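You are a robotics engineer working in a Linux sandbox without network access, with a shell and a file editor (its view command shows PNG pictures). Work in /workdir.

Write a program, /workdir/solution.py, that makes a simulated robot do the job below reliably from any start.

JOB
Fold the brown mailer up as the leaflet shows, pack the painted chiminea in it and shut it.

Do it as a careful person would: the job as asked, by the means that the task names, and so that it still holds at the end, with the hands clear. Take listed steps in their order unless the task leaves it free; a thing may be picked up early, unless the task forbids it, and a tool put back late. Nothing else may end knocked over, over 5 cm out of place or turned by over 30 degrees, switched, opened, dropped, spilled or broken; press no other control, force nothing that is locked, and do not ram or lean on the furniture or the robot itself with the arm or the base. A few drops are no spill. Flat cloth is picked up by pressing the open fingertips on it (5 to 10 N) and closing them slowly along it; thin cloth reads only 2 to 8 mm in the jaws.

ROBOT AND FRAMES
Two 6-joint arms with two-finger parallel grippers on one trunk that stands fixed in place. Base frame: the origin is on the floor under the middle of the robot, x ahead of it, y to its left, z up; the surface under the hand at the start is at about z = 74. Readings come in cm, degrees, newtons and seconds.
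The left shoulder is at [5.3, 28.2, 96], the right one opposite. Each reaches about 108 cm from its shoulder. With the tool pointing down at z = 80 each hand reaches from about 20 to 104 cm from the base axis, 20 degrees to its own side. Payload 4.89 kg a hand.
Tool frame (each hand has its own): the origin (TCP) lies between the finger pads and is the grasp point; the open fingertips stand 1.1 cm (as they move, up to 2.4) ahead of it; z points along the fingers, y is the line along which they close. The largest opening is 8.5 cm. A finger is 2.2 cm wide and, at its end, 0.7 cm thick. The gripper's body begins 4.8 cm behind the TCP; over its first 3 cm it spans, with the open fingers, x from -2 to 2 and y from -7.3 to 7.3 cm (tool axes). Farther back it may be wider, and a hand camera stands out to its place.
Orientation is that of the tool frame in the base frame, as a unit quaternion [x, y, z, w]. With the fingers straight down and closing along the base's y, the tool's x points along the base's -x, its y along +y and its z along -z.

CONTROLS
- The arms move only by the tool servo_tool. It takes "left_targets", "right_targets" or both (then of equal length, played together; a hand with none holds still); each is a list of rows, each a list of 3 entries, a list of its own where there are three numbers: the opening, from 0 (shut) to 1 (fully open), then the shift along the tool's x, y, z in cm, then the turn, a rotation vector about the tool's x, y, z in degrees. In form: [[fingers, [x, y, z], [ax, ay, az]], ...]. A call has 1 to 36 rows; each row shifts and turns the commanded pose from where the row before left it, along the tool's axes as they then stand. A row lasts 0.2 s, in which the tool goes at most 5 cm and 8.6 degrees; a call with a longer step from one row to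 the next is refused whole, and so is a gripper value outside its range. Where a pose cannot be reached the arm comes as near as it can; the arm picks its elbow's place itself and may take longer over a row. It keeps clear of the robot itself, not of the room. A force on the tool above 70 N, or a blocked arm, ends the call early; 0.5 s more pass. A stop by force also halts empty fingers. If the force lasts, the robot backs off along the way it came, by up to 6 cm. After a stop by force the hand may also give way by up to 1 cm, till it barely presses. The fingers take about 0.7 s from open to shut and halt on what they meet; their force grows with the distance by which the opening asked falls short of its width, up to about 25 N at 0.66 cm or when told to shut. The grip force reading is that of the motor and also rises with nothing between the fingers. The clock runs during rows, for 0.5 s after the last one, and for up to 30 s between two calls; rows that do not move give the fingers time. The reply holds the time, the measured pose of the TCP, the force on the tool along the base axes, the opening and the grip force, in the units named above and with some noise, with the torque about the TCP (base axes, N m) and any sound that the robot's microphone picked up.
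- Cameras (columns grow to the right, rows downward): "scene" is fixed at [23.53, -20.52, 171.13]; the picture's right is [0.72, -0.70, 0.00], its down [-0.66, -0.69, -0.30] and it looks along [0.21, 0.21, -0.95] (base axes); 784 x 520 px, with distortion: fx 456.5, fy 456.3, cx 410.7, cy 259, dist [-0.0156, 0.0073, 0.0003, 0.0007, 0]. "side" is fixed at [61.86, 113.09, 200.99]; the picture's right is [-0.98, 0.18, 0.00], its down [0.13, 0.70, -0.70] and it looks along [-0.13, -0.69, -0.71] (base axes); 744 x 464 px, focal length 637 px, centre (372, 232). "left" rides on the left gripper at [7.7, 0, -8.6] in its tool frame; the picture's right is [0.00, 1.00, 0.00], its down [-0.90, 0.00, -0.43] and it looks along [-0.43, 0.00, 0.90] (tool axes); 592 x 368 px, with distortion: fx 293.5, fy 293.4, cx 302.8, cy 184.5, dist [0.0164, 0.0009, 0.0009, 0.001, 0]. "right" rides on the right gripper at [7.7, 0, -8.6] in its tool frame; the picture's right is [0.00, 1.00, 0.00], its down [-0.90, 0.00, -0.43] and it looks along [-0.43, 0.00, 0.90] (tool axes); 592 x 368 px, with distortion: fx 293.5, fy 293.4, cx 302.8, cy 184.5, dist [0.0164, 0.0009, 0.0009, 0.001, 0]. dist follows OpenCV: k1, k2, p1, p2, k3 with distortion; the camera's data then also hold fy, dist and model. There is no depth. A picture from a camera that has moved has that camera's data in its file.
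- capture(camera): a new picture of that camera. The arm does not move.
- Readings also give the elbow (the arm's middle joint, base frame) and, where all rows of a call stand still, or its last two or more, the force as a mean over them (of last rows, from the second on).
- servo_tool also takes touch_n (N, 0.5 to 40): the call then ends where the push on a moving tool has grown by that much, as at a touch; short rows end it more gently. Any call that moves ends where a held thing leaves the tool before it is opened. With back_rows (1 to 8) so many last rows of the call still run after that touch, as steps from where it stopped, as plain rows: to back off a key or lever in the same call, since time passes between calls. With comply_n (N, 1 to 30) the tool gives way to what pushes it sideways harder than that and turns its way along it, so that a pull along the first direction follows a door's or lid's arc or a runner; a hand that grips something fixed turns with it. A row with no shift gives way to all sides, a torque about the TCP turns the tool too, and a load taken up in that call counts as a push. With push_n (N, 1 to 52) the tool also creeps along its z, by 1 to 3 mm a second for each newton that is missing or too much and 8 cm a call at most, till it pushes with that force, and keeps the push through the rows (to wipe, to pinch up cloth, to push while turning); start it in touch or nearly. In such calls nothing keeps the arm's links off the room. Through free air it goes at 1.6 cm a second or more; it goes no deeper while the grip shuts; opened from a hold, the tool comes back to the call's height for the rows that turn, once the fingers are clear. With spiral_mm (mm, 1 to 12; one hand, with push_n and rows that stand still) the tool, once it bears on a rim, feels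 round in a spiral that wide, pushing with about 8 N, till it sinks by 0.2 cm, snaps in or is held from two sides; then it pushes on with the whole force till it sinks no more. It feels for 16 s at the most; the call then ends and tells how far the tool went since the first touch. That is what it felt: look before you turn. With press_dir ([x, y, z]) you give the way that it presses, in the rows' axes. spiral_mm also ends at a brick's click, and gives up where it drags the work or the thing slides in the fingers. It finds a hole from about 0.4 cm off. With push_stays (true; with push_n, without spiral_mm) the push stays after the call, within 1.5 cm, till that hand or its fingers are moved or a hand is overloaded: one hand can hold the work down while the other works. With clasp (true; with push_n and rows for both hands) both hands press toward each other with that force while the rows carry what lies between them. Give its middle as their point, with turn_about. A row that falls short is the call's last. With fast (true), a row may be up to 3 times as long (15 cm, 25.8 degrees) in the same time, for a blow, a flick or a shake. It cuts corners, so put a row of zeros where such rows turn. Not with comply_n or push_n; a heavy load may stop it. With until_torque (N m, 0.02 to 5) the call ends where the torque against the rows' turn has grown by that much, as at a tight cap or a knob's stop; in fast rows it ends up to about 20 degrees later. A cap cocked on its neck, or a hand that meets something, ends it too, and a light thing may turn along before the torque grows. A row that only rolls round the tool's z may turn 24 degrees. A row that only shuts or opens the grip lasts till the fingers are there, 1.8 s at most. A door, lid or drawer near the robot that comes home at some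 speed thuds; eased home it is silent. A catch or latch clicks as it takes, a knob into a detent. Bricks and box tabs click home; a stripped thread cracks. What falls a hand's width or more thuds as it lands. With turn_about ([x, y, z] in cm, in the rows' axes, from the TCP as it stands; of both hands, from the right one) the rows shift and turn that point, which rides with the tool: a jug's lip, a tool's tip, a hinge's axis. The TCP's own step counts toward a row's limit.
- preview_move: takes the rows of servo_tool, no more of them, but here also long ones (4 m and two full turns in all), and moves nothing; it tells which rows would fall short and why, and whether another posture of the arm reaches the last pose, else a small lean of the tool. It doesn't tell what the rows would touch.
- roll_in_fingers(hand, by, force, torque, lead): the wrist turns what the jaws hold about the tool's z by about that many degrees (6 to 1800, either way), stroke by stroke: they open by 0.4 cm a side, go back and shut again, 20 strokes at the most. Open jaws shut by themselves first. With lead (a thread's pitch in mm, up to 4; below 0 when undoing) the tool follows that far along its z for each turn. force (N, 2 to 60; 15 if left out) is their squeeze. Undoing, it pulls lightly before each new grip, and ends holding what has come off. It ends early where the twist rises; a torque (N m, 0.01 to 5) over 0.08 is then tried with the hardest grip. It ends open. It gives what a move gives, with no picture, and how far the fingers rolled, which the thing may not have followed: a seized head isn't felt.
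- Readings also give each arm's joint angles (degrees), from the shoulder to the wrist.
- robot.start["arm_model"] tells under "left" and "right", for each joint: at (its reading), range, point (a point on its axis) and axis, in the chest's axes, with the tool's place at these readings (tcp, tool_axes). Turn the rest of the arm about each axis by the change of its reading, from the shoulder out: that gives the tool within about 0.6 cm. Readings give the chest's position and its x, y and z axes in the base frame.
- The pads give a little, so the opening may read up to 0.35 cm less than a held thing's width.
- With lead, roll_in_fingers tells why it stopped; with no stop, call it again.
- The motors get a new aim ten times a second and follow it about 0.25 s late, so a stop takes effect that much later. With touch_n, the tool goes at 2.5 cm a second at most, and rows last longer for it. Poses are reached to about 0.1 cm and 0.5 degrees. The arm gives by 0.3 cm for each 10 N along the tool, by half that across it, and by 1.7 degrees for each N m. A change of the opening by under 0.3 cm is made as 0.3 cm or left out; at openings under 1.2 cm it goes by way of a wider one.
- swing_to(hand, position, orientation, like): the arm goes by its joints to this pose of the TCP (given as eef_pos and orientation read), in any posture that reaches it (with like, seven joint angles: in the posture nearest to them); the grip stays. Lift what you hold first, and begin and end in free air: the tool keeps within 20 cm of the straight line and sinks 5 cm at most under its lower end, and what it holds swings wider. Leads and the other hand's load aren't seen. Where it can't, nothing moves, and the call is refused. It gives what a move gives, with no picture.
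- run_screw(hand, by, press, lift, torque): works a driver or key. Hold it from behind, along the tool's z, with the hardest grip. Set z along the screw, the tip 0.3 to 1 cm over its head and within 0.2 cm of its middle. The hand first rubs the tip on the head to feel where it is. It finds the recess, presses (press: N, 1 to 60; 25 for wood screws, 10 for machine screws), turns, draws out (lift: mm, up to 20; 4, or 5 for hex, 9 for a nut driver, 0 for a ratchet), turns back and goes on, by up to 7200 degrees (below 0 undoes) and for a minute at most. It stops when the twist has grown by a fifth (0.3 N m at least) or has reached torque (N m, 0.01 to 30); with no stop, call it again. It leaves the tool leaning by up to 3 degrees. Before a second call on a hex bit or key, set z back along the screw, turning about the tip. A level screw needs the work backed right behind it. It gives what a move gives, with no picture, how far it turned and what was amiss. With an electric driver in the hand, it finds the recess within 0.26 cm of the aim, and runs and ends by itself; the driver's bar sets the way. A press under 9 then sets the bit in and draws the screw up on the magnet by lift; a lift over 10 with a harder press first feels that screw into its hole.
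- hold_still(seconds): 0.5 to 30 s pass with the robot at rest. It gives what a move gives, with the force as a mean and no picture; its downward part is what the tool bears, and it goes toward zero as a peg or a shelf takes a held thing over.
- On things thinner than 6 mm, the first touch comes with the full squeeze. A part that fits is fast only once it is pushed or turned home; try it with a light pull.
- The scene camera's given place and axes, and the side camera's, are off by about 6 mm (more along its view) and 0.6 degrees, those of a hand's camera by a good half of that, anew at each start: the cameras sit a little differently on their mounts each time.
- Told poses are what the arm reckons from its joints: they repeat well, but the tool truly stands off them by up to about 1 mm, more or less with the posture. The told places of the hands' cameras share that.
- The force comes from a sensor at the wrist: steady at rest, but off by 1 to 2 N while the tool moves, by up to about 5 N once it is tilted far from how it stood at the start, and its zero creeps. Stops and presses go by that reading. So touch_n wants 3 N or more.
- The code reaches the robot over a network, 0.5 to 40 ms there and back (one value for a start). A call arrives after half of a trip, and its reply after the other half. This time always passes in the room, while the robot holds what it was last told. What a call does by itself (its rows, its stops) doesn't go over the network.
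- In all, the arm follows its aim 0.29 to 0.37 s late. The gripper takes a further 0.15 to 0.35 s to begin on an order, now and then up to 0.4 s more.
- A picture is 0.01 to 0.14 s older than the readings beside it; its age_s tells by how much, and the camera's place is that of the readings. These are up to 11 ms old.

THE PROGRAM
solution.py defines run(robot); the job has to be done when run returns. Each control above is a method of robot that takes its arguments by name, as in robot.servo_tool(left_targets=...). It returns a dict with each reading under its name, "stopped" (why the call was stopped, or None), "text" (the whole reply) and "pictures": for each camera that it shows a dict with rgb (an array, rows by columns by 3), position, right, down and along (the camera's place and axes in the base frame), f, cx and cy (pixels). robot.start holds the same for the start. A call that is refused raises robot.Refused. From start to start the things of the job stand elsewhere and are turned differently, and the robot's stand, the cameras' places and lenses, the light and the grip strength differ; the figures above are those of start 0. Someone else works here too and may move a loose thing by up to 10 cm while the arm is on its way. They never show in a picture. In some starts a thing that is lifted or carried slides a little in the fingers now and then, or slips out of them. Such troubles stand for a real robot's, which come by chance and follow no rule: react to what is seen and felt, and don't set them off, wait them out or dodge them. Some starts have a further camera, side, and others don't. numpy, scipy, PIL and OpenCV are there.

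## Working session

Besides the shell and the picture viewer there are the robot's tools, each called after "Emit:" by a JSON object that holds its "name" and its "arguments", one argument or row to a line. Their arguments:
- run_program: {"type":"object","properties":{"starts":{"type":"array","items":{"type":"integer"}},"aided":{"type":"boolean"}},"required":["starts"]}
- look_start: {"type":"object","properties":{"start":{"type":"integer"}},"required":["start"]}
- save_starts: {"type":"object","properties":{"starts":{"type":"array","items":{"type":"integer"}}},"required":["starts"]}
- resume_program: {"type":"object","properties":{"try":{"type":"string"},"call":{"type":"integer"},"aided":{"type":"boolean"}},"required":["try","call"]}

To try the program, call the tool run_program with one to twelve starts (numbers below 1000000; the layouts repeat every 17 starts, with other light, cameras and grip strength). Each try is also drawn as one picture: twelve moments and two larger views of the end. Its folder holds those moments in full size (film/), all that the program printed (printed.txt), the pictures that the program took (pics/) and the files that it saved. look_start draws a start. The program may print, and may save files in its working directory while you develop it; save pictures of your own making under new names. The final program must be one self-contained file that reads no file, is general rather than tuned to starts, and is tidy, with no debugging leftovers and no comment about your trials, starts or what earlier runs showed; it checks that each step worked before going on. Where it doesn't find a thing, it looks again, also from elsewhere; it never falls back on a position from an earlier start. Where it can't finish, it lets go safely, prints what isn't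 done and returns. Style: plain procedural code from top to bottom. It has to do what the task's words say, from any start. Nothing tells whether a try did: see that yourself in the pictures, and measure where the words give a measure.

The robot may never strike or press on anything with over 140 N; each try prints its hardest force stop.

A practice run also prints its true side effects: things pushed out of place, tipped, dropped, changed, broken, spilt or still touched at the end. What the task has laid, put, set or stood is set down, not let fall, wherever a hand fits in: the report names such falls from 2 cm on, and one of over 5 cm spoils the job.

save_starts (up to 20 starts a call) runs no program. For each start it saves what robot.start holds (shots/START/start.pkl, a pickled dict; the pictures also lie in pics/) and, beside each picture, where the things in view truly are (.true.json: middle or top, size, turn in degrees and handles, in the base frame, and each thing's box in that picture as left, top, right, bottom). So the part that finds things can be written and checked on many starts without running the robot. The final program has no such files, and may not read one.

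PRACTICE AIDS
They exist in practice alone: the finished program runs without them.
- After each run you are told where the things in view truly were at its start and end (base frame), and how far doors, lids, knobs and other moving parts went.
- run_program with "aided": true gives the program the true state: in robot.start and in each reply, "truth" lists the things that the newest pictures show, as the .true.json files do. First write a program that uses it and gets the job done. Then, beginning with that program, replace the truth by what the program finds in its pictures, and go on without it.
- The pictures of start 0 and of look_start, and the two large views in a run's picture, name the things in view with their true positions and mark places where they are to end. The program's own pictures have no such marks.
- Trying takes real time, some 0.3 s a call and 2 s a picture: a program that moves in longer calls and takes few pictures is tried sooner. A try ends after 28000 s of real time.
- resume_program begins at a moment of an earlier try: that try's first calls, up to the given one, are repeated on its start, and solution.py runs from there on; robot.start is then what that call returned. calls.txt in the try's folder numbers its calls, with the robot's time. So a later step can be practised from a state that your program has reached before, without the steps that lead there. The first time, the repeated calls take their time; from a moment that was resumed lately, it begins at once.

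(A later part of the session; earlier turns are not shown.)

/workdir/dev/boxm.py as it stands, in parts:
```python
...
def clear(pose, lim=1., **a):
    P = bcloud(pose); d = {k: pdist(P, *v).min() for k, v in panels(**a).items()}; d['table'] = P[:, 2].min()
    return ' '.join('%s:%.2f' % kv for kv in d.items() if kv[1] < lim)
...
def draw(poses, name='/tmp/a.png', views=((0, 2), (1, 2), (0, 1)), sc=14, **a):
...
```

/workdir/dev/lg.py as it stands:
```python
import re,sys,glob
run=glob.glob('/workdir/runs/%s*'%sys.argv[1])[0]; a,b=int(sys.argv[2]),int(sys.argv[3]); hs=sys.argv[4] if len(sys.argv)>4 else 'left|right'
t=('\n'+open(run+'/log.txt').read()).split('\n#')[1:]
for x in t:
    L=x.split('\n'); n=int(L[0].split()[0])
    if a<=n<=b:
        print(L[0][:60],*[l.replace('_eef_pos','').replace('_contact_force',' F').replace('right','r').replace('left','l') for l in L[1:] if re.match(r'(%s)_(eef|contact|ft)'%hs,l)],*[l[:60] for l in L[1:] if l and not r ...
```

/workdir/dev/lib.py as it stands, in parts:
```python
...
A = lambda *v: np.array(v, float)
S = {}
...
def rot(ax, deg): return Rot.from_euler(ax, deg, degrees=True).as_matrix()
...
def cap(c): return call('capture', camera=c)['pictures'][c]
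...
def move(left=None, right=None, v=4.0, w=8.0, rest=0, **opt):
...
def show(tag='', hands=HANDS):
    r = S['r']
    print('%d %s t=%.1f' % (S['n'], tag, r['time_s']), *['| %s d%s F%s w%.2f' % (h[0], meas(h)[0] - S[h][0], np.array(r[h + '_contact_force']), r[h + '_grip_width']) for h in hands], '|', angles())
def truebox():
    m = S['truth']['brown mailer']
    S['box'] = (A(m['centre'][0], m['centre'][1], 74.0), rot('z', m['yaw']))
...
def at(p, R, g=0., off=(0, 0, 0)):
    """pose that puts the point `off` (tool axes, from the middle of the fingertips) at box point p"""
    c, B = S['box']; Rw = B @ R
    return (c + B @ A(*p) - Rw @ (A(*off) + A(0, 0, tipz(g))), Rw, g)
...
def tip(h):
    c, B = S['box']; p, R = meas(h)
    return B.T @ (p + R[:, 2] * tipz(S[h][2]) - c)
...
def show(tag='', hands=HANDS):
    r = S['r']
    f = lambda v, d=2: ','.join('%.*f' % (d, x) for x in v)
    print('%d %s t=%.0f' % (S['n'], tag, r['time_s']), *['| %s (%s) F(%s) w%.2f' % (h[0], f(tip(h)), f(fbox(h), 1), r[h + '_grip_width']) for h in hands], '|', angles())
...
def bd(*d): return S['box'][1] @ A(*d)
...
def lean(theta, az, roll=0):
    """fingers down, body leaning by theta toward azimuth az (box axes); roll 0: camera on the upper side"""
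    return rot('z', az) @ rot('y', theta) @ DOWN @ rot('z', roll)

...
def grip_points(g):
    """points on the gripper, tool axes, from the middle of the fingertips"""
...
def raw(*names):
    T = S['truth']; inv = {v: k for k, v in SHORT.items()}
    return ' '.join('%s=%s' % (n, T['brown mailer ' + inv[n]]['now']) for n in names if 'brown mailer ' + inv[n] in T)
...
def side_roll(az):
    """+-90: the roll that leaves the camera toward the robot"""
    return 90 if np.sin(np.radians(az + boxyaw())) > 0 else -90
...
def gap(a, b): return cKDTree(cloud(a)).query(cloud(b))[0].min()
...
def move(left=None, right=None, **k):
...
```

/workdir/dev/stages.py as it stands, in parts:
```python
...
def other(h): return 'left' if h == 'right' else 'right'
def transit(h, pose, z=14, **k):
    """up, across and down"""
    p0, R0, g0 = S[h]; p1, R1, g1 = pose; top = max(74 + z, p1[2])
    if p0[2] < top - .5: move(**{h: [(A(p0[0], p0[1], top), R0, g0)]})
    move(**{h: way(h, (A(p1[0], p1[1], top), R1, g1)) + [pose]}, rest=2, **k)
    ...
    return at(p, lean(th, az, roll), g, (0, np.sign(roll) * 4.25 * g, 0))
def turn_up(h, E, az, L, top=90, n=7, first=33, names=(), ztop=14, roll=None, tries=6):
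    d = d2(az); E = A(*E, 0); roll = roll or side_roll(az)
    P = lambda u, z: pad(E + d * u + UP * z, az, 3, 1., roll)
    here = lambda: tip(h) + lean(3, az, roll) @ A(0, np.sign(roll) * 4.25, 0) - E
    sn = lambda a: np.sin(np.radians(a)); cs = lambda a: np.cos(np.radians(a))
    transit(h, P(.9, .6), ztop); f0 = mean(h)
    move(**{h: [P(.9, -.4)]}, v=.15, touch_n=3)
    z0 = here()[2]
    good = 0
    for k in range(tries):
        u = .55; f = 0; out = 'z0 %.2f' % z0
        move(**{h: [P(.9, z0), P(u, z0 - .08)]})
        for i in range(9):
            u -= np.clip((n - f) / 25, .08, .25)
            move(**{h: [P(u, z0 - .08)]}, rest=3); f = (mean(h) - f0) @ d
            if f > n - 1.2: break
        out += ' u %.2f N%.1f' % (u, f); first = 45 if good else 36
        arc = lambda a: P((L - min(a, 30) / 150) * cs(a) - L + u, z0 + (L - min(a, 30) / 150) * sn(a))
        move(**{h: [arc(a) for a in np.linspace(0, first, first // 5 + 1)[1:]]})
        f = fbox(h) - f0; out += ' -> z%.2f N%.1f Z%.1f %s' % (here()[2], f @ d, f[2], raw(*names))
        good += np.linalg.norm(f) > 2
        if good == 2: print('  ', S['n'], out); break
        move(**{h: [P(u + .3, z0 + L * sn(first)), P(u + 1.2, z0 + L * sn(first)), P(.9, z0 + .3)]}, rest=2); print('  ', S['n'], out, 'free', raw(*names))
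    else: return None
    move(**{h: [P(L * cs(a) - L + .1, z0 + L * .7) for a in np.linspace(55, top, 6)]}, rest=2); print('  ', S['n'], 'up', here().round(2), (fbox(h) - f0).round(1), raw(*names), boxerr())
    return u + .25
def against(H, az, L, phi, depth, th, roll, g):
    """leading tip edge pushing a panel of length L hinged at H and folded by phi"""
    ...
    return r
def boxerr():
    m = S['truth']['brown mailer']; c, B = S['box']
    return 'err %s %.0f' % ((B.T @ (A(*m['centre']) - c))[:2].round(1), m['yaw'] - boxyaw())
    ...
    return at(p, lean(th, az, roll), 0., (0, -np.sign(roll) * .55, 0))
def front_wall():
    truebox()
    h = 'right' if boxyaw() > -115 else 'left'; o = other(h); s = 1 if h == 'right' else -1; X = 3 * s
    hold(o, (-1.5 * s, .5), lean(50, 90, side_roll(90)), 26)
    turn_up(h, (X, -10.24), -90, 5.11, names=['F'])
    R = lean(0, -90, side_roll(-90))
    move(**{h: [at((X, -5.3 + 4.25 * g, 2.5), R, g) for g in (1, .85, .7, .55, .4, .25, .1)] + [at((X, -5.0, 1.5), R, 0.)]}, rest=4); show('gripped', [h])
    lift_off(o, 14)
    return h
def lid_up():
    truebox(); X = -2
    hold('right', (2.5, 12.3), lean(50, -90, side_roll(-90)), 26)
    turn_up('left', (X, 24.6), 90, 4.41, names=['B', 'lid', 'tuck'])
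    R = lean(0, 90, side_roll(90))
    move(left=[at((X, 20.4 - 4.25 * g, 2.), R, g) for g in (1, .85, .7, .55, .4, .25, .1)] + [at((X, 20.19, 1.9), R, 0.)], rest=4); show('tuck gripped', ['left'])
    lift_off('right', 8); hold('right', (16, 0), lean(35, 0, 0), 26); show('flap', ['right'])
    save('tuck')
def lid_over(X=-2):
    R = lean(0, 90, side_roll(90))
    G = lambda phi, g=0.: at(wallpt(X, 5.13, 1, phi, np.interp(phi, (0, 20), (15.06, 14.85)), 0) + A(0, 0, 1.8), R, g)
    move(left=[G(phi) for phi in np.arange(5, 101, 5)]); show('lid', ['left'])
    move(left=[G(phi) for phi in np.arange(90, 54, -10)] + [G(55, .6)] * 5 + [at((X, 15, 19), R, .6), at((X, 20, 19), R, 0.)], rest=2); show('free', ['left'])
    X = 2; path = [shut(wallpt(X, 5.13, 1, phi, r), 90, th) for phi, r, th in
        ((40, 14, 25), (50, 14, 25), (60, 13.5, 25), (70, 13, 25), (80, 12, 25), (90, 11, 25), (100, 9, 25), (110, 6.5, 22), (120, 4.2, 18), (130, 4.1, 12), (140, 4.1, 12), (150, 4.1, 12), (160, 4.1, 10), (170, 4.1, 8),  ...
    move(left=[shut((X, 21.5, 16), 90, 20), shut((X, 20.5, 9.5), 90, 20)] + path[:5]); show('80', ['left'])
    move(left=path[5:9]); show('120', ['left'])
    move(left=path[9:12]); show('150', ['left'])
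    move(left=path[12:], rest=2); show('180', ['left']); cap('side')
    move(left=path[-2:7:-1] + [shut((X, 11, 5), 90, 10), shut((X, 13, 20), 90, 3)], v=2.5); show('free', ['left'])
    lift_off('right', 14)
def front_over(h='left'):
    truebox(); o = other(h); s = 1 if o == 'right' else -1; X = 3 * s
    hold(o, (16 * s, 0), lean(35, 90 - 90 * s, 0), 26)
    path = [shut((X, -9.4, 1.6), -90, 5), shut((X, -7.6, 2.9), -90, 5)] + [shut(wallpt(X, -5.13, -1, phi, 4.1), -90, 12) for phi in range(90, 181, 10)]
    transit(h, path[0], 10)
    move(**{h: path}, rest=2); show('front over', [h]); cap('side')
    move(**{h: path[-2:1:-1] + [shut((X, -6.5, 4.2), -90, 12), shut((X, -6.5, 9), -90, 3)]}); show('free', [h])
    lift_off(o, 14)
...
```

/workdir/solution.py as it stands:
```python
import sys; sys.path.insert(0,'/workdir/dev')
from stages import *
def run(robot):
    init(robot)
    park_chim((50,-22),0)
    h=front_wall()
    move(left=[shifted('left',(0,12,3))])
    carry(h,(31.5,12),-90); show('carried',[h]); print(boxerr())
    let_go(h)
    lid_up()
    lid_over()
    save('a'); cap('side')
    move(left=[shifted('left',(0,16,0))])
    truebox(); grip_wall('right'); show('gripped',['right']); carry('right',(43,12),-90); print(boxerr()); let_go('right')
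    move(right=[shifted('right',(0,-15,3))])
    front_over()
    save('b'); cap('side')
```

Emit:
{"name": "run_program", "arguments": {
  "starts": [16],
  "aided": true
}}

```text
start 16: the program ran to its end; ended at 211 s after 104 calls; force stops 0; side effects: none; picture: runs/035_start16/film.png
truly, at the start (base frame, cm): brown mailer middle [30.9, 16.0, 74.1], turned -79.0 degrees; painted chiminea middle [38.6, -10.2, 75.3], turned -70.0 degrees; brown mailer inside top [31.3, 16.1, 74.3], turned -79.0 degrees; mailer leaflet middle [70.3, 26.6, 87.3], turned -94.0 degrees; brown mailer right lid wing middle [47.6, 10.0, 74.1], turned to 0.0 degrees (shut 90.0, open 0.0); brown mailer right back ear middle [40.2, 7.4, 74.1], turned to 0.0 degrees (shut 90.0, open 0.0); brown mailer right inner wall middle [33.9, -0.3, 74.1], turned to 0.0 degrees (shut 90.0, open 0.0); brown mailer right wall top middle [33.4, 2.5, 74.1], turned to -0.0 degrees (shut 90.0, open 0.0); brown mailer left lid wing middle [44.3, 27.7, 74.1], turned to 0.0 degrees (shut 90.0, open 0.0); brown mailer right outer wall middle [32.9, 5.3, 74.1], turned to -0.0 degrees (shut 90.0, open 0.0); brown mailer tuck flap middle [52.9, 20.2, 74.1], turned to -0.0 degrees (shut 90.0, open 0.0); brown mailer lid middle [45.9, 18.8, 74.1], turned to -0.0 degrees (shut 90.0, open 0.0); brown mailer left back ear middle [36.4, 27.5, 74.1], turned to 0.0 degrees (shut 90.0, open 0.0); brown mailer back wall middle [38.5, 17.5, 74.1], turned to -0.0 degrees (shut 90.0, open 0.0); brown mailer right front ear middle [25.3, 4.6, 74.1], turned to -0.0 degrees (shut 90.0, open 0.0); brown mailer left inner wall middle [27.8, 32.3, 74.1], turned to -0.0 degrees (shut 90.0, open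 0.0)
truly, at the end (base frame, cm): brown mailer middle [40.8, 8.6, 74.2], turned -79.0 degrees; painted chiminea middle [50.0, -23.2, 75.3], turned 0.0 degrees; brown mailer inside top [41.2, 8.7, 74.3], turned -79.0 degrees; brown mailer front wall middle [35.3, 7.6, 76.7], turned to 79.2 degrees (shut 90.0, open 0.0); brown mailer right front ear middle [36.8, -2.5, 76.5], turned to -11.9 degrees (shut 90.0, open 0.0); brown mailer right outer wall middle [42.8, -2.1, 74.2], turned to 0.0 degrees (shut 90.0, open 0.0); brown mailer right inner wall middle [43.9, -7.7, 74.2], turned to 0.6 degrees (shut 90.0, open 0.0); brown mailer left front ear middle [33.0, 17.5, 76.5], turned to -11.8 degrees (shut 90.0, open 0.0); brown mailer right wall top middle [43.4, -5.0, 74.2], turned to -0.6 degrees (shut 90.0, open 0.0); brown mailer right back ear middle [50.1, -0.1, 74.2], turned to 0.2 degrees (shut 90.0, open 0.0); brown mailer back wall middle [48.4, 10.0, 74.2], turned to 0.1 degrees (shut 90.0, open 0.0); brown mailer left outer wall middle [38.9, 19.3, 74.2], turned to 0.0 degrees (shut 90.0, open 0.0); brown mailer left wall top middle [38.3, 22.2, 74.2], turned to 0.3 degrees (shut 90.0, open 0.0); brown mailer left back ear middle [46.4, 20.0, 74.2], turned to 0.4 degrees (shut 90.0, open 0.0); brown mailer right lid wing middle [57.6, 2.5, 74.2], turned to 0.5 degrees (shut 90.0, open 0.0); brown mailer left inner wall middle [37.8, 24.9, 74.2], turned to 0.3 degrees (shut 90.0, open 0.0)
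truly, parts that move: brown mailer right lid wing turns from 90 (shut) to 0 (open) degrees: 0 at the start, 0 to 0.5 on the way, 0.5 at the end; brown mailer right back ear turns from 90 (shut) to 0 (open) degrees: 0 at the start, 0 to 0.3 on the way, 0.2 at the end; brown mailer right inner wall turns from 90 (shut) to 0 (open) degrees: 0 at the start, 0 to 0.7 on the way, 0.6 at the end; brown mailer right wall top turns from 90 (shut) to 0 (open) degrees: -0 at the start, -0.6 to -0 on the way, -0.6 at the end; brown mailer left lid wing turns from 90 (shut) to 0 (open) degrees: 0 at the start, 0 to 0.2 on the way, 0.2 at the end; brown mailer right outer wall turns from 90 (shut) to 0 (open) degrees: -0 at the start, -0 to 0.2 on the way, 0 at the end; brown mailer tuck flap turns from 90 (shut) to 0 (open) degrees: -0 at the start, -0 to -0 on the way, 0 at the end; brown mailer lid turns from 90 (shut) to 0 (open) degrees: -0 at the start, -0.8 to 2 on the way, 0.1 at the end
chim grip 3.4
   19 z0 0.02 u -0.20 N6.2 -> z2.88 N0.3 Z0.3 F=0.0 free F=0.0
   27 z0 0.02 u -0.36 N6.2 -> z2.78 N10.6 Z1.1 F=33.1 free F=10.7
   35 z0 0.02 u -0.51 N6.1 -> z3.30 N3.8 Z-2.4 F=49.9
   36 up [0.01 4.97 3.54] [ 0.4 -4.8  0.8] F=85.9 err [0.  0.2] 0
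37 gripped t=72 | r (3.09,-4.87,2.34) F(8.2,-2.7,22.6) w0.33 | F=90 box [31.1, 16.0, 74.1] -78.0 t0
40 carried t=78 | r (2.94,-4.70,2.31) F(4.4,3.1,22.2) w0.33 | F=89 box [31.9, 12.2, 74.1] -89.0 t0
err [-0.2  0.4] 1
   60 z0 0.49 u -1.55 N0.9 -> z3.01 N0.8 Z-2.2 B=0.1 lid=0.2 tuck=0.0 free B=0.1 lid=0.2 tuck=0.0
   71 z0 0.49 u -1.61 N1.5 -> z3.53 N0.7 Z-2.3 B=0.1 lid=0.2 tuck=0.0
   72 up [-0.04 -4.29  3.66] [ 0.3  1.4 -1.6] B=0.1 lid=0.2 tuck=0.0 err [0. 0.] 0
73 tuck gripped t=138 | l (-2.03,20.21,1.92) F(-0.2,-0.2,0.7) w0.00 | F=49 box [33.6, 12.2, 74.2] -89.0 t0
78 flap t=149 | r (16.07,-0.02,0.86) F(1.0,-1.3,24.9) w0.00 | F=49 box [33.6, 12.2, 74.2] -89.0 t0
CHECKPOINT tuck call 78
79 lid t=153 | l (-2.16,2.69,16.71) F(0.5,0.9,-0.3) w0.00 | F=49 box [33.6, 12.2, 74.2] -89.0 t0
80 free t=158 | l (-2.07,20.13,19.03) F(0.1,-0.4,-1.2) w0.00 | F=49 box [33.6, 12.2, 74.2] -89.0 t0
81 80 t=161 | l (1.83,7.89,11.82) F(0.9,-0.3,0.4) w0.00 | F=49 box [33.6, 12.2, 74.2] -89.0 t0
82 120 t=162 | l (1.84,3.66,3.88) F(0.2,0.3,1.3) w0.00 | F=49 box [33.6, 12.2, 74.2] -89.0 t0
83 150 t=163 | l (1.89,2.17,2.32) F(0.2,0.3,0.6) w0.00 | F=49 box [33.6, 12.2, 74.2] -89.0 t0
84 180 t=165 | l (1.85,1.59,0.36) F(-0.2,-0.2,-0.3) w0.00 | F=49 box [33.6, 12.2, 74.2] -89.0 t0
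86 free t=169 | l (1.83,13.65,20.01) F(0.1,0.1,0.0) w0.00 | F=49 box [33.6, 12.2, 74.2] -89.0 t0
CHECKPOINT a call 87
91 gripped t=183 | r (2.55,-5.05,0.85) F(0.4,0.5,3.9) w0.26 | F=90 box [33.7, 12.2, 74.1] -89.0 t0
err [-0.2 -1.9] 3
   #93 right hand out of reach, approached as far as the arm can: row 1 (row 1: the arm can't take that pose from this posture; short by 0.0 cm and 4.0 degrees)
100 front over t=206 | l (2.80,-2.02,2.06) F(-13.2,-18.4,47.4) w0.00 | F=149 LFe=-24 RFe=-24 box [40.9, 8.6, 74.1] -80.0 t0
102 free t=209 | l (2.77,-7.16,9.16) F(-0.0,0.4,0.1) w0.00 | F=79 LFe=-12 RFe=-12 box [40.9, 8.6, 74.2] -79.0 t0
CHECKPOINT b call 103
```

```bash
cd /workdir
python3 - <<'E'
s=open('/workdir/dev/stages.py').read()
s=s.replace("""    move(**{h: [at((X, -5.3 + 4.25 * g, 2.5), R, g) for g in (1, .85, .7, .55, .4, .25, .1)] + [at((X, -5.0, 1.5), R, 0.)]}, rest=4); show('gripped', [h])
""","""    pinch_top(h, X, -5.13, -1, R, 1.5)
""")
s=s.replace("""    move(left=[at((X, 20.4 - 4.25 * g, 2.), R, g) for g in (1, .85, .7, .55, .4, .25, .1)] + [at((X, 20.19, 1.9), R, 0.)], rest=4); show('tuck gripped', ['left'])
""","""    pinch_top('left', X, 20.19, 1, R, 1.9)
""")
s=s.replace("def front_wall():","""def pinch_top(h, X, Y, sgn, R, z):
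    move(**{h: [at((X, Y + sgn * (.6 - 4.25 * g), z), R, g) for g in (1, 1, .85, .7, .55, .4, .25)] + [at((X, Y, z), R, .25)]}, rest=2)
    move(**{h: [at((X, Y, z), R, 0.)]}, rest=4); show('gripped', [h])
def look(): cap('side'); truebox()
def seat(h, sgn, n=10):
    p, R, g = S[h]
    move(**{h: [(p + bd(0, -.55 * sgn, -.83) * 2, R, g)]}, v=.15, touch_n=n); show('seat', [h])
def front_wall():""")
s=s.replace("    truebox(); X = -2","    look(); X = -2").replace("    truebox(); o = other(h)","    look(); o = other(h)")
s=s.replace("(130, 4.1, 12), (140, 4.1, 12), (150, 4.1, 12), (160, 4.1, 10), (170, 4.1, 8), (180, 4.1, 5))]","(130, 4.1, 15), (138, 4.1, 12))]")
s=s.replace("""    move(left=path[9:12]); show('150', ['left'])
    move(left=path[12:], rest=2); show('180', ['left']); cap('side')
""","""    move(left=path[9:], rest=2); show('138', ['left']); seat('left', 1)
""")
s=s.replace("for phi in range(90, 181, 10)]","for phi in (90, 100, 110, 120, 130, 138)]").replace("show('front over', [h]); cap('side')","show('front over', [h]); seat(h, -1)")
open('/workdir/dev/stages.py','w').write(s)
s=open('/workdir/solution.py').read()
s=s.replace("truebox(); grip_wall","look(); grip_wall")
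open('/workdir/solution.py','w').write(s)
E
python3 dev/lg.py 035 92 99 | cut -c1-260
```

```text
92 servo_tool {} l: [47.41, 26.51, 96.43] l F: [0.1, 0.0, -0.4] l_ft_torque: [-0.02, 0.02, -0.01] r: [36.64, 9.42, 77.21] r F: [-34.5, -1.0, 8.8] r_ft_torque: [0.02, 0.95, 0.42]
93 servo_tool {} l: [47.47, 26.51, 96.39] l F: [0.6, -0.3, -0.1] l_ft_torque: [0.05, 0.1, 0.0] r: [36.3, 9.42, 77.22] r F: [-0.2, 0.2, -0.4] r_ft_torque: [-0.05, 0.03, -0.01]
94 servo_tool {} l: [47.47, 26.5, 96.39] l F: [0.9, -0.1, -0.3] l_ft_torque: [0.03, 0.14, 0.0] r: [37.98, 9.38, 86.06] r F: [0.2, 0.5, -0.8] r_ft_torque: [-0.09, 0.09, 0.0]
95 servo_tool {} l: [47.48, 26.54, 96.38] l F: [0.7, -0.5, -0.4] l_ft_torque: [0.07, 0.11, 0.01] r: [37.96, -5.59, 89.04] r F: [0.7, 0.5, -0.8] r_ft_torque: [-0.1, 0.12, -0.01]
96 servo_tool {} l: [47.47, 26.56, 96.38] l F: [0.6, -0.7, -0.7] l_ft_torque: [0.1, 0.1, 0.0] r: [43.97, -8.38, 77.55] r F: [1.3, -0.5, 0.7] r_ft_torque: [-0.02, 0.1, 0.12]
97 servo_tool {'touch_n': 3} l: [47.47, 26.55, 96.38] l F: [0.5, -0.8, -0.6] l_ft_torque: [0.11, 0.08, 0.0] r: [44.01, -8.4, 76.91] r F: [0.9, -0.8, 1.0] r_ft_torque: [0.04, 0.04, 0.07] stopped in row 7 (right hand): the force on the tool changed
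98 servo_tool {'push_n': 26, 'push_stays': True, 'press_dir' l: [47.43, 26.55, 96.4] l F: [0.4, -0.4, -0.6] l_ft_torque: [0.06, 0.05, 0.0] r: [44.0, -8.4, 76.8] r F: [-4.7, -0.5, 27.2] r_ft_torque: [0.17, 0.27, 0.13]
99 servo_tool {} l: [31.19, 3.95, 78.12] l F: [0.4, 0.8, 0.2] l_ft_torque: [-0.11, 0.06, 0.0] r: [44.0, -8.4, 76.81] r F: [-4.0, -0.6, 24.4] r_ft_torque: [0.16, 0.26, 0.14]
```

Emit:
{"name": "run_program", "arguments": {
  "starts": [16],
  "aided": true
}}

```text
start 16: the program ran to its end; ended at 218 s after 110 calls; force stops 0; side effects: none; picture: runs/036_start16/film.png
truly, at the start (base frame, cm): brown mailer middle [30.9, 16.0, 74.1], turned -79.0 degrees; painted chiminea middle [38.6, -10.2, 75.3], turned -70.0 degrees; brown mailer inside top [31.3, 16.1, 74.3], turned -79.0 degrees; mailer leaflet middle [70.3, 26.6, 87.3], turned -94.0 degrees; brown mailer right lid wing middle [47.6, 10.0, 74.1], turned to 0.0 degrees (shut 90.0, open 0.0); brown mailer right back ear middle [40.2, 7.4, 74.1], turned to 0.0 degrees (shut 90.0, open 0.0); brown mailer right inner wall middle [33.9, -0.3, 74.1], turned to 0.0 degrees (shut 90.0, open 0.0); brown mailer right wall top middle [33.4, 2.5, 74.1], turned to -0.0 degrees (shut 90.0, open 0.0); brown mailer left lid wing middle [44.3, 27.7, 74.1], turned to 0.0 degrees (shut 90.0, open 0.0); brown mailer right outer wall middle [32.9, 5.3, 74.1], turned to -0.0 degrees (shut 90.0, open 0.0); brown mailer tuck flap middle [52.9, 20.2, 74.1], turned to -0.0 degrees (shut 90.0, open 0.0); brown mailer lid middle [45.9, 18.8, 74.1], turned to -0.0 degrees (shut 90.0, open 0.0); brown mailer left back ear middle [36.4, 27.5, 74.1], turned to 0.0 degrees (shut 90.0, open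 0.0); brown mailer back wall middle [38.5, 17.5, 74.1], turned to -0.0 degrees (shut 90.0, open 0.0); brown mailer right front ear middle [25.3, 4.6, 74.1], turned to -0.0 degrees (shut 90.0, open 0.0); brown mailer left inner wall middle [27.8, 32.3, 74.1], turned to -0.0 degrees (shut 90.0, open 0.0)
truly, at the end (base frame, cm): brown mailer middle [46.0, 12.0, 74.2], turned -94.0 degrees; painted chiminea middle [50.0, -23.2, 75.3], turned 0.0 degrees; brown mailer inside top [46.4, 12.0, 74.3], turned -94.0 degrees; brown mailer front wall middle [40.1, 12.5, 76.6], turned to 73.6 degrees (shut 90.0, open 0.0); brown mailer right front ear middle [39.3, 2.3, 76.5], turned to -1.1 degrees (shut 90.0, open 0.0); brown mailer right lid wing middle [53.0, 2.4, 83.9], turned to 0.6 degrees (shut 90.0, open 0.0); brown mailer right inner wall middle [44.7, -4.5, 74.1], turned to 0.3 degrees (shut 90.0, open 0.0); brown mailer right outer wall middle [45.1, 1.2, 74.2], turned to -0.0 degrees (shut 90.0, open 0.0); brown mailer right wall top middle [44.9, -1.7, 74.2], turned to -0.3 degrees (shut 90.0, open 0.0); brown mailer right back ear middle [51.2, 1.4, 76.4], turned to -1.0 degrees (shut 90.0, open 0.0); brown mailer left front ear middle [40.9, 22.7, 76.5], turned to -1.1 degrees (shut 90.0, open 0.0); brown mailer lid middle [53.7, 11.4, 83.9], turned to 11.4 degrees (shut 90.0, open 0.0); brown mailer back wall middle [52.0, 11.6, 76.6], turned to 69.2 degrees (shut 90.0, open 0.0); brown mailer tuck flap middle [54.3, 11.4, 90.9], turned to 16.0 degrees (shut 90.0, open 0.0); brown mailer left outer wall middle [46.8, 22.9, 74.2], turned to 0.1 degrees (shut 90.0, open 0.0); brown mailer left lid wing middle [54.4, 20.4, 83.9], turned to 0.2 degrees (shut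 90.0, open 0.0)
truly, parts that move: brown mailer right lid wing turns from 90 (shut) to 0 (open) degrees: 0 at the start, 0 to 0.7 on the way, 0.6 at the end; brown mailer right back ear turns from 90 (shut) to 0 (open) degrees: 0 at the start, -4.6 to 0.7 on the way, -1 at the end; brown mailer right inner wall turns from 90 (shut) to 0 (open) degrees: 0 at the start, 0 to 0.5 on the way, 0.3 at the end; brown mailer right wall top turns from 90 (shut) to 0 (open) degrees: -0 at the start, -0.5 to -0 on the way, -0.3 at the end; brown mailer left lid wing turns from 90 (shut) to 0 (open) degrees: 0 at the start, 0 to 0.2 on the way, 0.2 at the end; brown mailer right outer wall turns from 90 (shut) to 0 (open) degrees: -0 at the start, -0.1 to 0.2 on the way, -0 at the end; brown mailer tuck flap turns from 90 (shut) to 0 (open) degrees: -0 at the start, -11.8 to 89.5 on the way, 16 at the end; brown mailer lid turns from 90 (shut) to 0 (open) degrees: -0 at the start, -0 to 18.3 on the way, 11.4 at the end
5 N0.2 Z-0.5 F=8.6 free F=8.6
   28 z0 0.02 u -0.53 N8.4 -> z2.75 N4.8 Z-1.5 F=42.7 free F=16.6
   36 z0 0.02 u -0.68 N8.2 -> z3.35 N3.9 Z-1.8 F=54.0
   37 up [0.04 4.97 3.62] [ 0.4 -4.9  1.6] F=86.5 err [0.  0.2] 0
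39 gripped t=75 | r (3.05,-4.98,1.55) F(-1.7,2.7,2.5) w0.26 | F=89 box [31.1, 16.0, 74.1] -79.0 t0
42 carried t=81 | r (2.98,-5.05,1.55) F(-0.4,-0.1,1.3) w0.26 | F=89 box [31.6, 12.0, 74.2] -90.0 t0
err [0.  0.1] -0
   59 z0 0.12 u -0.41 N7.3 -> z2.53 N0.2 Z-0.4 B=0.0 lid=0.1 tuck=7.0 free B=0.0 lid=0.1 tuck=7.0
   67 z0 0.12 u -0.55 N7.6 -> z2.62 N5.7 Z-0.4 B=0.0 lid=0.3 tuck=43.5 free B=-0.2 lid=0.2 tuck=17.3
   75 z0 0.12 u -0.78 N6.5 -> z3.08 N4.0 Z-1.4 B=-0.1 lid=4.1 tuck=50.6
   76 up [-0.02 -4.14  3.33] [-1.1  3.8  1.7] B=-0.2 lid=0.2 tuck=83.8 err [ 0.1 -0.2] 1
78 gripped t=144 | l (-2.00,20.02,2.03) F(1.5,-4.8,3.0) w0.33 | F=51 tuck=88 box [32.9, 11.9, 74.2] -89.0 t0
83 flap t=155 | r (16.01,0.07,0.86) F(0.1,-3.5,24.8) w0.00 | F=51 tuck=89 box [33.1, 12.3, 74.2] -90.0 t0
CHECKPOINT tuck call 83
84 lid t=160 | l (-2.02,2.60,16.88) F(1.2,1.9,2.3) w0.33 | F=51 B=94 lid=9 tuck=-12 box [33.0, 12.3, 74.2] -90.0 t0
85 free t=163 | l (-2.13,20.08,19.18) F(0.2,-0.3,0.2) w0.00 | F=51 B=41 tuck=17 box [33.0, 12.3, 74.2] -90.0 t0
86 80 t=166 | l (1.95,7.91,11.91) F(0.9,0.3,0.2) w0.00 | F=51 B=69 lid=18 tuck=17 box [32.7, 12.2, 74.2] -89.0 t0
87 120 t=168 | l (1.98,3.69,4.01) F(0.8,1.8,2.8) w0.00 | F=51 B=113 lid=12 tuck=16 box [32.7, 12.2, 74.1] -89.0 t0
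88 138 t=169 | l (1.96,2.82,3.23) F(-0.8,2.9,1.8) w0.00 | F=51 B=129 lid=12 tuck=16 box [32.7, 12.2, 74.1] -88.0 t0
89 seat t=172 | l (1.97,2.42,2.71) F(0.6,3.4,3.2) w0.00 | F=51 B=138 lid=12 tuck=16 LBe=-5 RBe=-5 box [32.7, 12.2, 74.1] -88.0 t0
90 free t=175 | l (2.08,13.56,19.80) F(0.1,-0.0,-0.8) w0.00 | F=51 B=74 lid=12 tuck=16 LBe=-1 RBe=-1 box [32.7, 12.2, 74.2] -88.0 t0
CHECKPOINT a call 91
96 gripped t=189 | r (2.70,-4.99,0.76) F(-0.6,0.1,3.0) w0.26 | F=90 B=70 lid=12 tuck=16 LBe=-1? RBe=-1 box [32.8, 12.3, 74.1] -88.0 t0
err [-0.1  0. ] -0
106 front over t=211 | l (3.06,-2.73,2.81) F(-1.1,-3.4,1.9) w0.00 | F=123 B=69 lid=11 tuck=16 LBe=-1 RBe=-1 box [46.0, 12.1, 74.1] -94.0 t0
107 seat t=214 | l (3.10,-2.07,2.16) F(-1.1,-2.6,4.3) w0.00 | F=137 B=69 lid=11 tuck=16 LFe=-4 RFe=-4 LBe=-1 RBe=-1 box [46.0, 12.1, 74.1] -94.0 t0
108 free t=216 | l (3.01,-7.17,8.76) F(-0.2,0.7,-0.4) w0.00 | F=74 B=69 lid=11 tuck=16 LFe=-1 RFe=-1 LBe=-1? RBe=-1 box [46.0, 12.1, 74.2] -94.0 t0
CHECKPOINT b call 109
```

```bash
cd /workdir; grep -n "F=1[3-7][0-9]" runs/0[01]*/printed.txt runs/02[0-5]*/printed.txt | cut -c1-260 | head -20; grep -n -A1 "F=1[5-7][0-9]" runs/0[01]*/printed.txt runs/02[0-5]*/printed.txt | cut -c1-220 | tail -8
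```

```text
runs/015_start3/printed.txt:5:100 at 130 t=182 | r (3.93,-3.36,3.76) F(-0.7,-2.8,0.7) w0.00 | F=130 box [44.0, 12.1, 74.1] -79.0 t0
runs/017_start3/printed.txt:1:98 at 140 t=181 | r (3.93,-2.66,3.22) F(0.5,-5.2,1.7) w0.00 | F=136 LFe=-2 RFe=-2 box [43.9, 12.1, 74.1] -79.0 t0
runs/017_start3/printed.txt:3:100 at 150 t=187 | r (3.87,-2.07,2.93) F(-0.9,-5.2,7.2) w0.00 | F=141 LFe=-13 RFe=-13 LBe=1 box [44.3, 12.1, 74.1] -77.0 t0
runs/017_start3/printed.txt:5:102 at 160 t=194 | r (3.88,-1.80,2.55) F(-0.6,-10.6,12.3) w0.00 | F=147 LFe=-28 RFe=-28 LBe=1 box [44.6, 12.1, 74.1] -75.0 t0
runs/017_start3/printed.txt:7:104 at 170 t=201 | r (3.85,-1.47,1.93) F(-0.7,-7.0,12.9) w0.00 | F=159 LFe=-68 RFe=-68 LBe=1 box [44.9, 12.0, 74.1] -74.0 t0
runs/017_start3/printed.txt:9:106 at 176 t=208 | r (3.90,-1.57,1.79) F(0.8,-15.1,20.2) w0.00 | F=161 LFe=-79 RFe=-79 LBe=1 box [44.9, 12.0, 74.1] -73.0 t0
runs/017_start3/printed.txt:7:104 at 170 t=201 | r (3.85,-1.47,1.93) F(-0.7,-7.0,12.9) w0.00 | F=159 LFe=-68 RFe=-68 LBe=1 box [44.9, 12.0, 74.1] -74.0 t0
runs/017_start3/printed.txt-8-105 back t=205 | r (3.93,-9.45,2.21) F(-0.7,-0.4,0.2) w0.00 | F=87 LFe=-34 RFe=-34 LBe=1 box [44.8, 12.0, 74.1] -74.0 t0
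runs/017_start3/printed.txt:9:106 at 176 t=208 | r (3.90,-1.57,1.79) F(0.8,-15.1,20.2) w0.00 | F=161 LFe=-79 RFe=-79 LBe=1 box [44.9, 12.0, 74.1] -73.0 t0
runs/017_start3/printed.txt-10-107 back t=212 | r (3.91,-9.08,2.62) F(-0.5,-0.2,0.0) w0.00 | F=91 LFe=-39 RFe=-39 LBe=1 box [44.9, 12.0, 74.1] -73.0 t0
```

```bash
cd /workdir; cat >> dev/stages.py <<'E'
def sd(a): return np.sin(np.radians(a))
def cd(a): return np.cos(np.radians(a))
def ear_path(s, t, top=172, r=3.6, z=1.0):
    """s: right/left, t: back/front"""
    az = 90 - 90 * s; R = lean(45, az, side_roll(az)); out = []
    for e in [-15] + list(np.linspace(0, top, 13)):
        k = .14 + 1.1 * abs(cd(e)) + .45 * max(sd(e), 0) + (.9 if e < 0 else 0)
        out.append(at((s * (7.97 + r * cd(e) + k * sd(e)), t * (5.13 - r * sd(e) + k * cd(e)), z), R, 0.))
    return out
def floor_pose(s): return (-1.5 * s, -1.3), lean(25, 90 + 90 * s, 180)
def ears(s, top=172):
    h = 'right' if s > 0 else 'left'; n = 'R' if s > 0 else 'L'
    for t in (-1, 1):
        path = ear_path(s, t, top); p0 = path[0]; out = lambda p, *d: (p[0] + bd(*d), p[1], 0.)
        if t < 0: transit(h, out(p0, 3 * s, 0, 2), 12)
        else: move(**{h: [out(p0, 8 * s, -8, 8), out(p0, 8 * s, 0, 6), out(p0, 3 * s, 0, 1)]})
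        move(**{h: path}, rest=2); show('ear', [h])
        move(**{h: [out(path[-1], 0, -t * 1.2, 2), out(path[-1], 2 * s, -t * 2, 7.5)]}, rest=2); show('free', [h])
def inner(s, X, z, w, th):
    """inner finger's pad edge at X, z"""
    az = 90 - 90 * s; roll = side_roll(az)
    return at((s * X, 0, z), lean(th, az, roll), w / 8.5, (0, -np.sign(roll) * w / 2, 0))
def roll_path(s, w=4.8):
    up = [inner(s, 8.33 + R * cd(a) + 1.25, max(.3, .14 + R * sd(a) - 1.5), w, th) for R, a, th in ((11.6, 9, 0), (10.9, 9, 0), (10.4, 17, 0), (10, 25, 0), (9.8, 35, 0), (9.8, 45, 0), (9.8, 55, 2), (9.9, 65, 4))]
    over = [inner(s, X, z, w, th) for X, z, th in ((11.5, 7.9, 6), (9.5, 8.2, 8), (7.5, 8.4, 10), (6.0, 8.1, 10), (4.9, 7.2, 10), (4.3, 6.3, 10), (4.0, 5.45, 10))]
    down = []
    for a in np.linspace(10, 84, 13):
        X = 7.65 - 3.65 * cd(a) - .14 * sd(a); z = 5.24 - 3.65 * sd(a) + .14 * cd(a)
        down.append(inner(s, X, z, np.interp(a, (10, 40), (8.75, 8.5)) - X, np.interp(a, (20, 60), (10, 0))))
    return up, over, down
def ski(s):
    h = 'right' if s > 0 else 'left'; n = 'R' if s > 0 else 'L'; names = [n + 'o', n + 't', n + 'i']
    turn_up(h, (19.35 * s, 0), 90 - 90 * s, 5.5, top=0, names=names, g=.75, th=4, ztop=10)
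E
python3 - <<'E'
s=open('/workdir/dev/stages.py').read()
s=s.replace("roll=None, tries=6):","roll=None, tries=6, g=1., th=3):")
s=s.replace("az, 3, 1., roll)\n    here = lambda: tip(h) + lean(3, az, roll) @ A(0, np.sign(roll) * 4.25, 0) - E","az, th, g, roll)\n    here = lambda: tip(h) + lean(th, az, roll) @ A(0, np.sign(roll) * 4.25 * g, 0) - E")
s=s.replace("    else: return None\n","    else: return None\n    if not top:\n        move(**{h: [P(u + .3, z0 + L * sn(first)), P(u + 1.2, z0 + L * sn(first))]}, rest=2); print('   free', raw(*names)); return u + .25\n")
s=s.replace("def boxerr():\n    m = S['truth']['brown mailer']; c, B = S['box']","def boxerr():\n    m = S['truth']['brown mailer']; c, B = S['box']")
open('/workdir/dev/stages.py','w').write(s)
E
cat > /tmp/t.py <<'E'
import sys; sys.path.insert(0,'/workdir/dev')
from stages import *; from boxm import *
S['box']=(A(43,12,74),rot('z',-90)); s=1
pt,R=floor_pose(s); low=(grip_points(0.)@R.T)[:,2].min(); H=at((*pt,.28-low),R)
print('holder',clear(H,F=90,B=90,lid=11,tuck=16,LFe=90,LBe=90),'|',clear(H,F=90,B=90,lid=11,tuck=16,Lo=90,Lt=90,Li=90))
for t,n in ((-1,'RFe'),(1,'RBe')):
    for e,p in zip([0]+list(np.linspace(0,172,13)),ear_path(s,t)):
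        a=dict(F=80,B=80,lid=11,tuck=16); a['RFe']=90; a[n]=e
        if round(e)%2==0: print(n,round(e),'gap %.1f'%gap(H,p),clear(p,.8,**a))
up,over,down=roll_path(s)
print([round(gap(H,p),1) for p in up+over+down])
for p in over[::2]+down[::3]: print(clear(p,F=90,B=90,lid=11,tuck=16,Ro=90,RFe=90,RBe=90,Rt=90,Ri=90))
draw([H,over[-1],down[6]],F=90,B=90,lid=11,tuck=16,Ro=90,RFe=90,RBe=90,Rt=90,Ri=0,LFe=90,LBe=90)
E
python3 /tmp/t.py
```

```text
holder floor:-0.00 F:0.09 lid:-0.13 tuck:0.24 Lw:0.23 table:0.28 | floor:-0.00 F:0.09 lid:-0.13 tuck:0.24 Lw:0.23 table:0.28
RFe 0 gap 12.3 table:0.70
RFe 0 gap 12.3 RFe:-0.14 Ro:0.42 Rt:0.67 table:0.70
RFe 14 gap 12.3 RFe:-0.14 Ro:0.42 Rt:0.51 table:0.70
RFe 72 gap 10.2 RFe:0.10 Ro:0.42 table:0.70
RFe 86 gap 9.1 RFe:0.14 Ro:0.42 table:0.70
RFe 100 gap 8.3 floor:0.42 RFe:0.17 Ro:0.42 table:0.70
RFe 158 gap 5.3 floor:0.42 RFe:0.22 table:0.70
RFe 172 gap 4.8 floor:0.42 F:0.45 RFe:0.19 table:0.70
RBe 0 gap 14.8 table:0.70
RBe 0 gap 14.3 RBe:-0.14 Ro:0.42 Rt:0.67 table:0.70
RBe 14 gap 14.0 RBe:-0.14 Ro:0.42 Rt:0.51 table:0.70
RBe 72 gap 10.9 RBe:0.10 Ro:0.42 table:0.70
RBe 86 gap 9.7 RBe:0.14 Ro:0.42 table:0.70
RBe 100 gap 8.9 floor:0.42 RFe:0.62 RBe:0.17 Ro:0.42 table:0.70
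RBe 158 gap 6.8 floor:0.42 RBe:0.22 Rw:0.02 table:0.70
RBe 172 gap 6.9 floor:0.42 B:0.45 lid:0.62 RBe:0.19 Rw:0.22 table:0.70
[np.float64(17.8), np.float64(17.2), np.float64(16.3), np.float64(15.4), np.float64(14.5), np.float64(13.7), np.float64(13.0), np.float64(12.1), np.float64(10.3), np.float64(8.6), np.float64(6.9), np.float64(5.4), np.float64(4.2), np.float64(3.5), np.float64(3.2), np.float64(3.1), np.float64(3.1), np.float64(3.0), np.float64(2.7), np.float64(2.5), np.float64(2.3), np.float64(2.3), np.float64(2.3), np.float64(2.4), np.float64(2.7), np.float64(2.9), np.float64(3.2), np.float64(3.4)]

tuck:-0.08
tuck:-0.10
lid:0.42 tuck:-0.12 RFe:0.73 RBe:0.73 Ro:0.24 Rt:0.34 Ri:0.92
lid:-0.10 tuck:-0.02 RFe:0.59 RBe:0.59 Rw:0.45 Ro:0.23 Rt:0.45 Ri:0.91
lid:-0.01 tuck:-0.01 RFe:0.46 RBe:0.46 Rw:0.02 Ro:0.10 Rt:0.40 Ri:0.78
lid:-0.09 tuck:-0.10 RFe:0.36 RBe:0.36 Rw:0.15 Ro:0.00 Rt:0.17 Ri:0.68
lid:-0.11 tuck:-0.14 RFe:0.38 RBe:0.38 Rw:0.02 Ro:0.02 Rt:0.03 Ri:0.70
lid:-0.13 tuck:-0.13 RFe:0.38 RBe:0.38 Rw:-0.08 Ro:0.02 Rt:0.03 Ri:0.38
```

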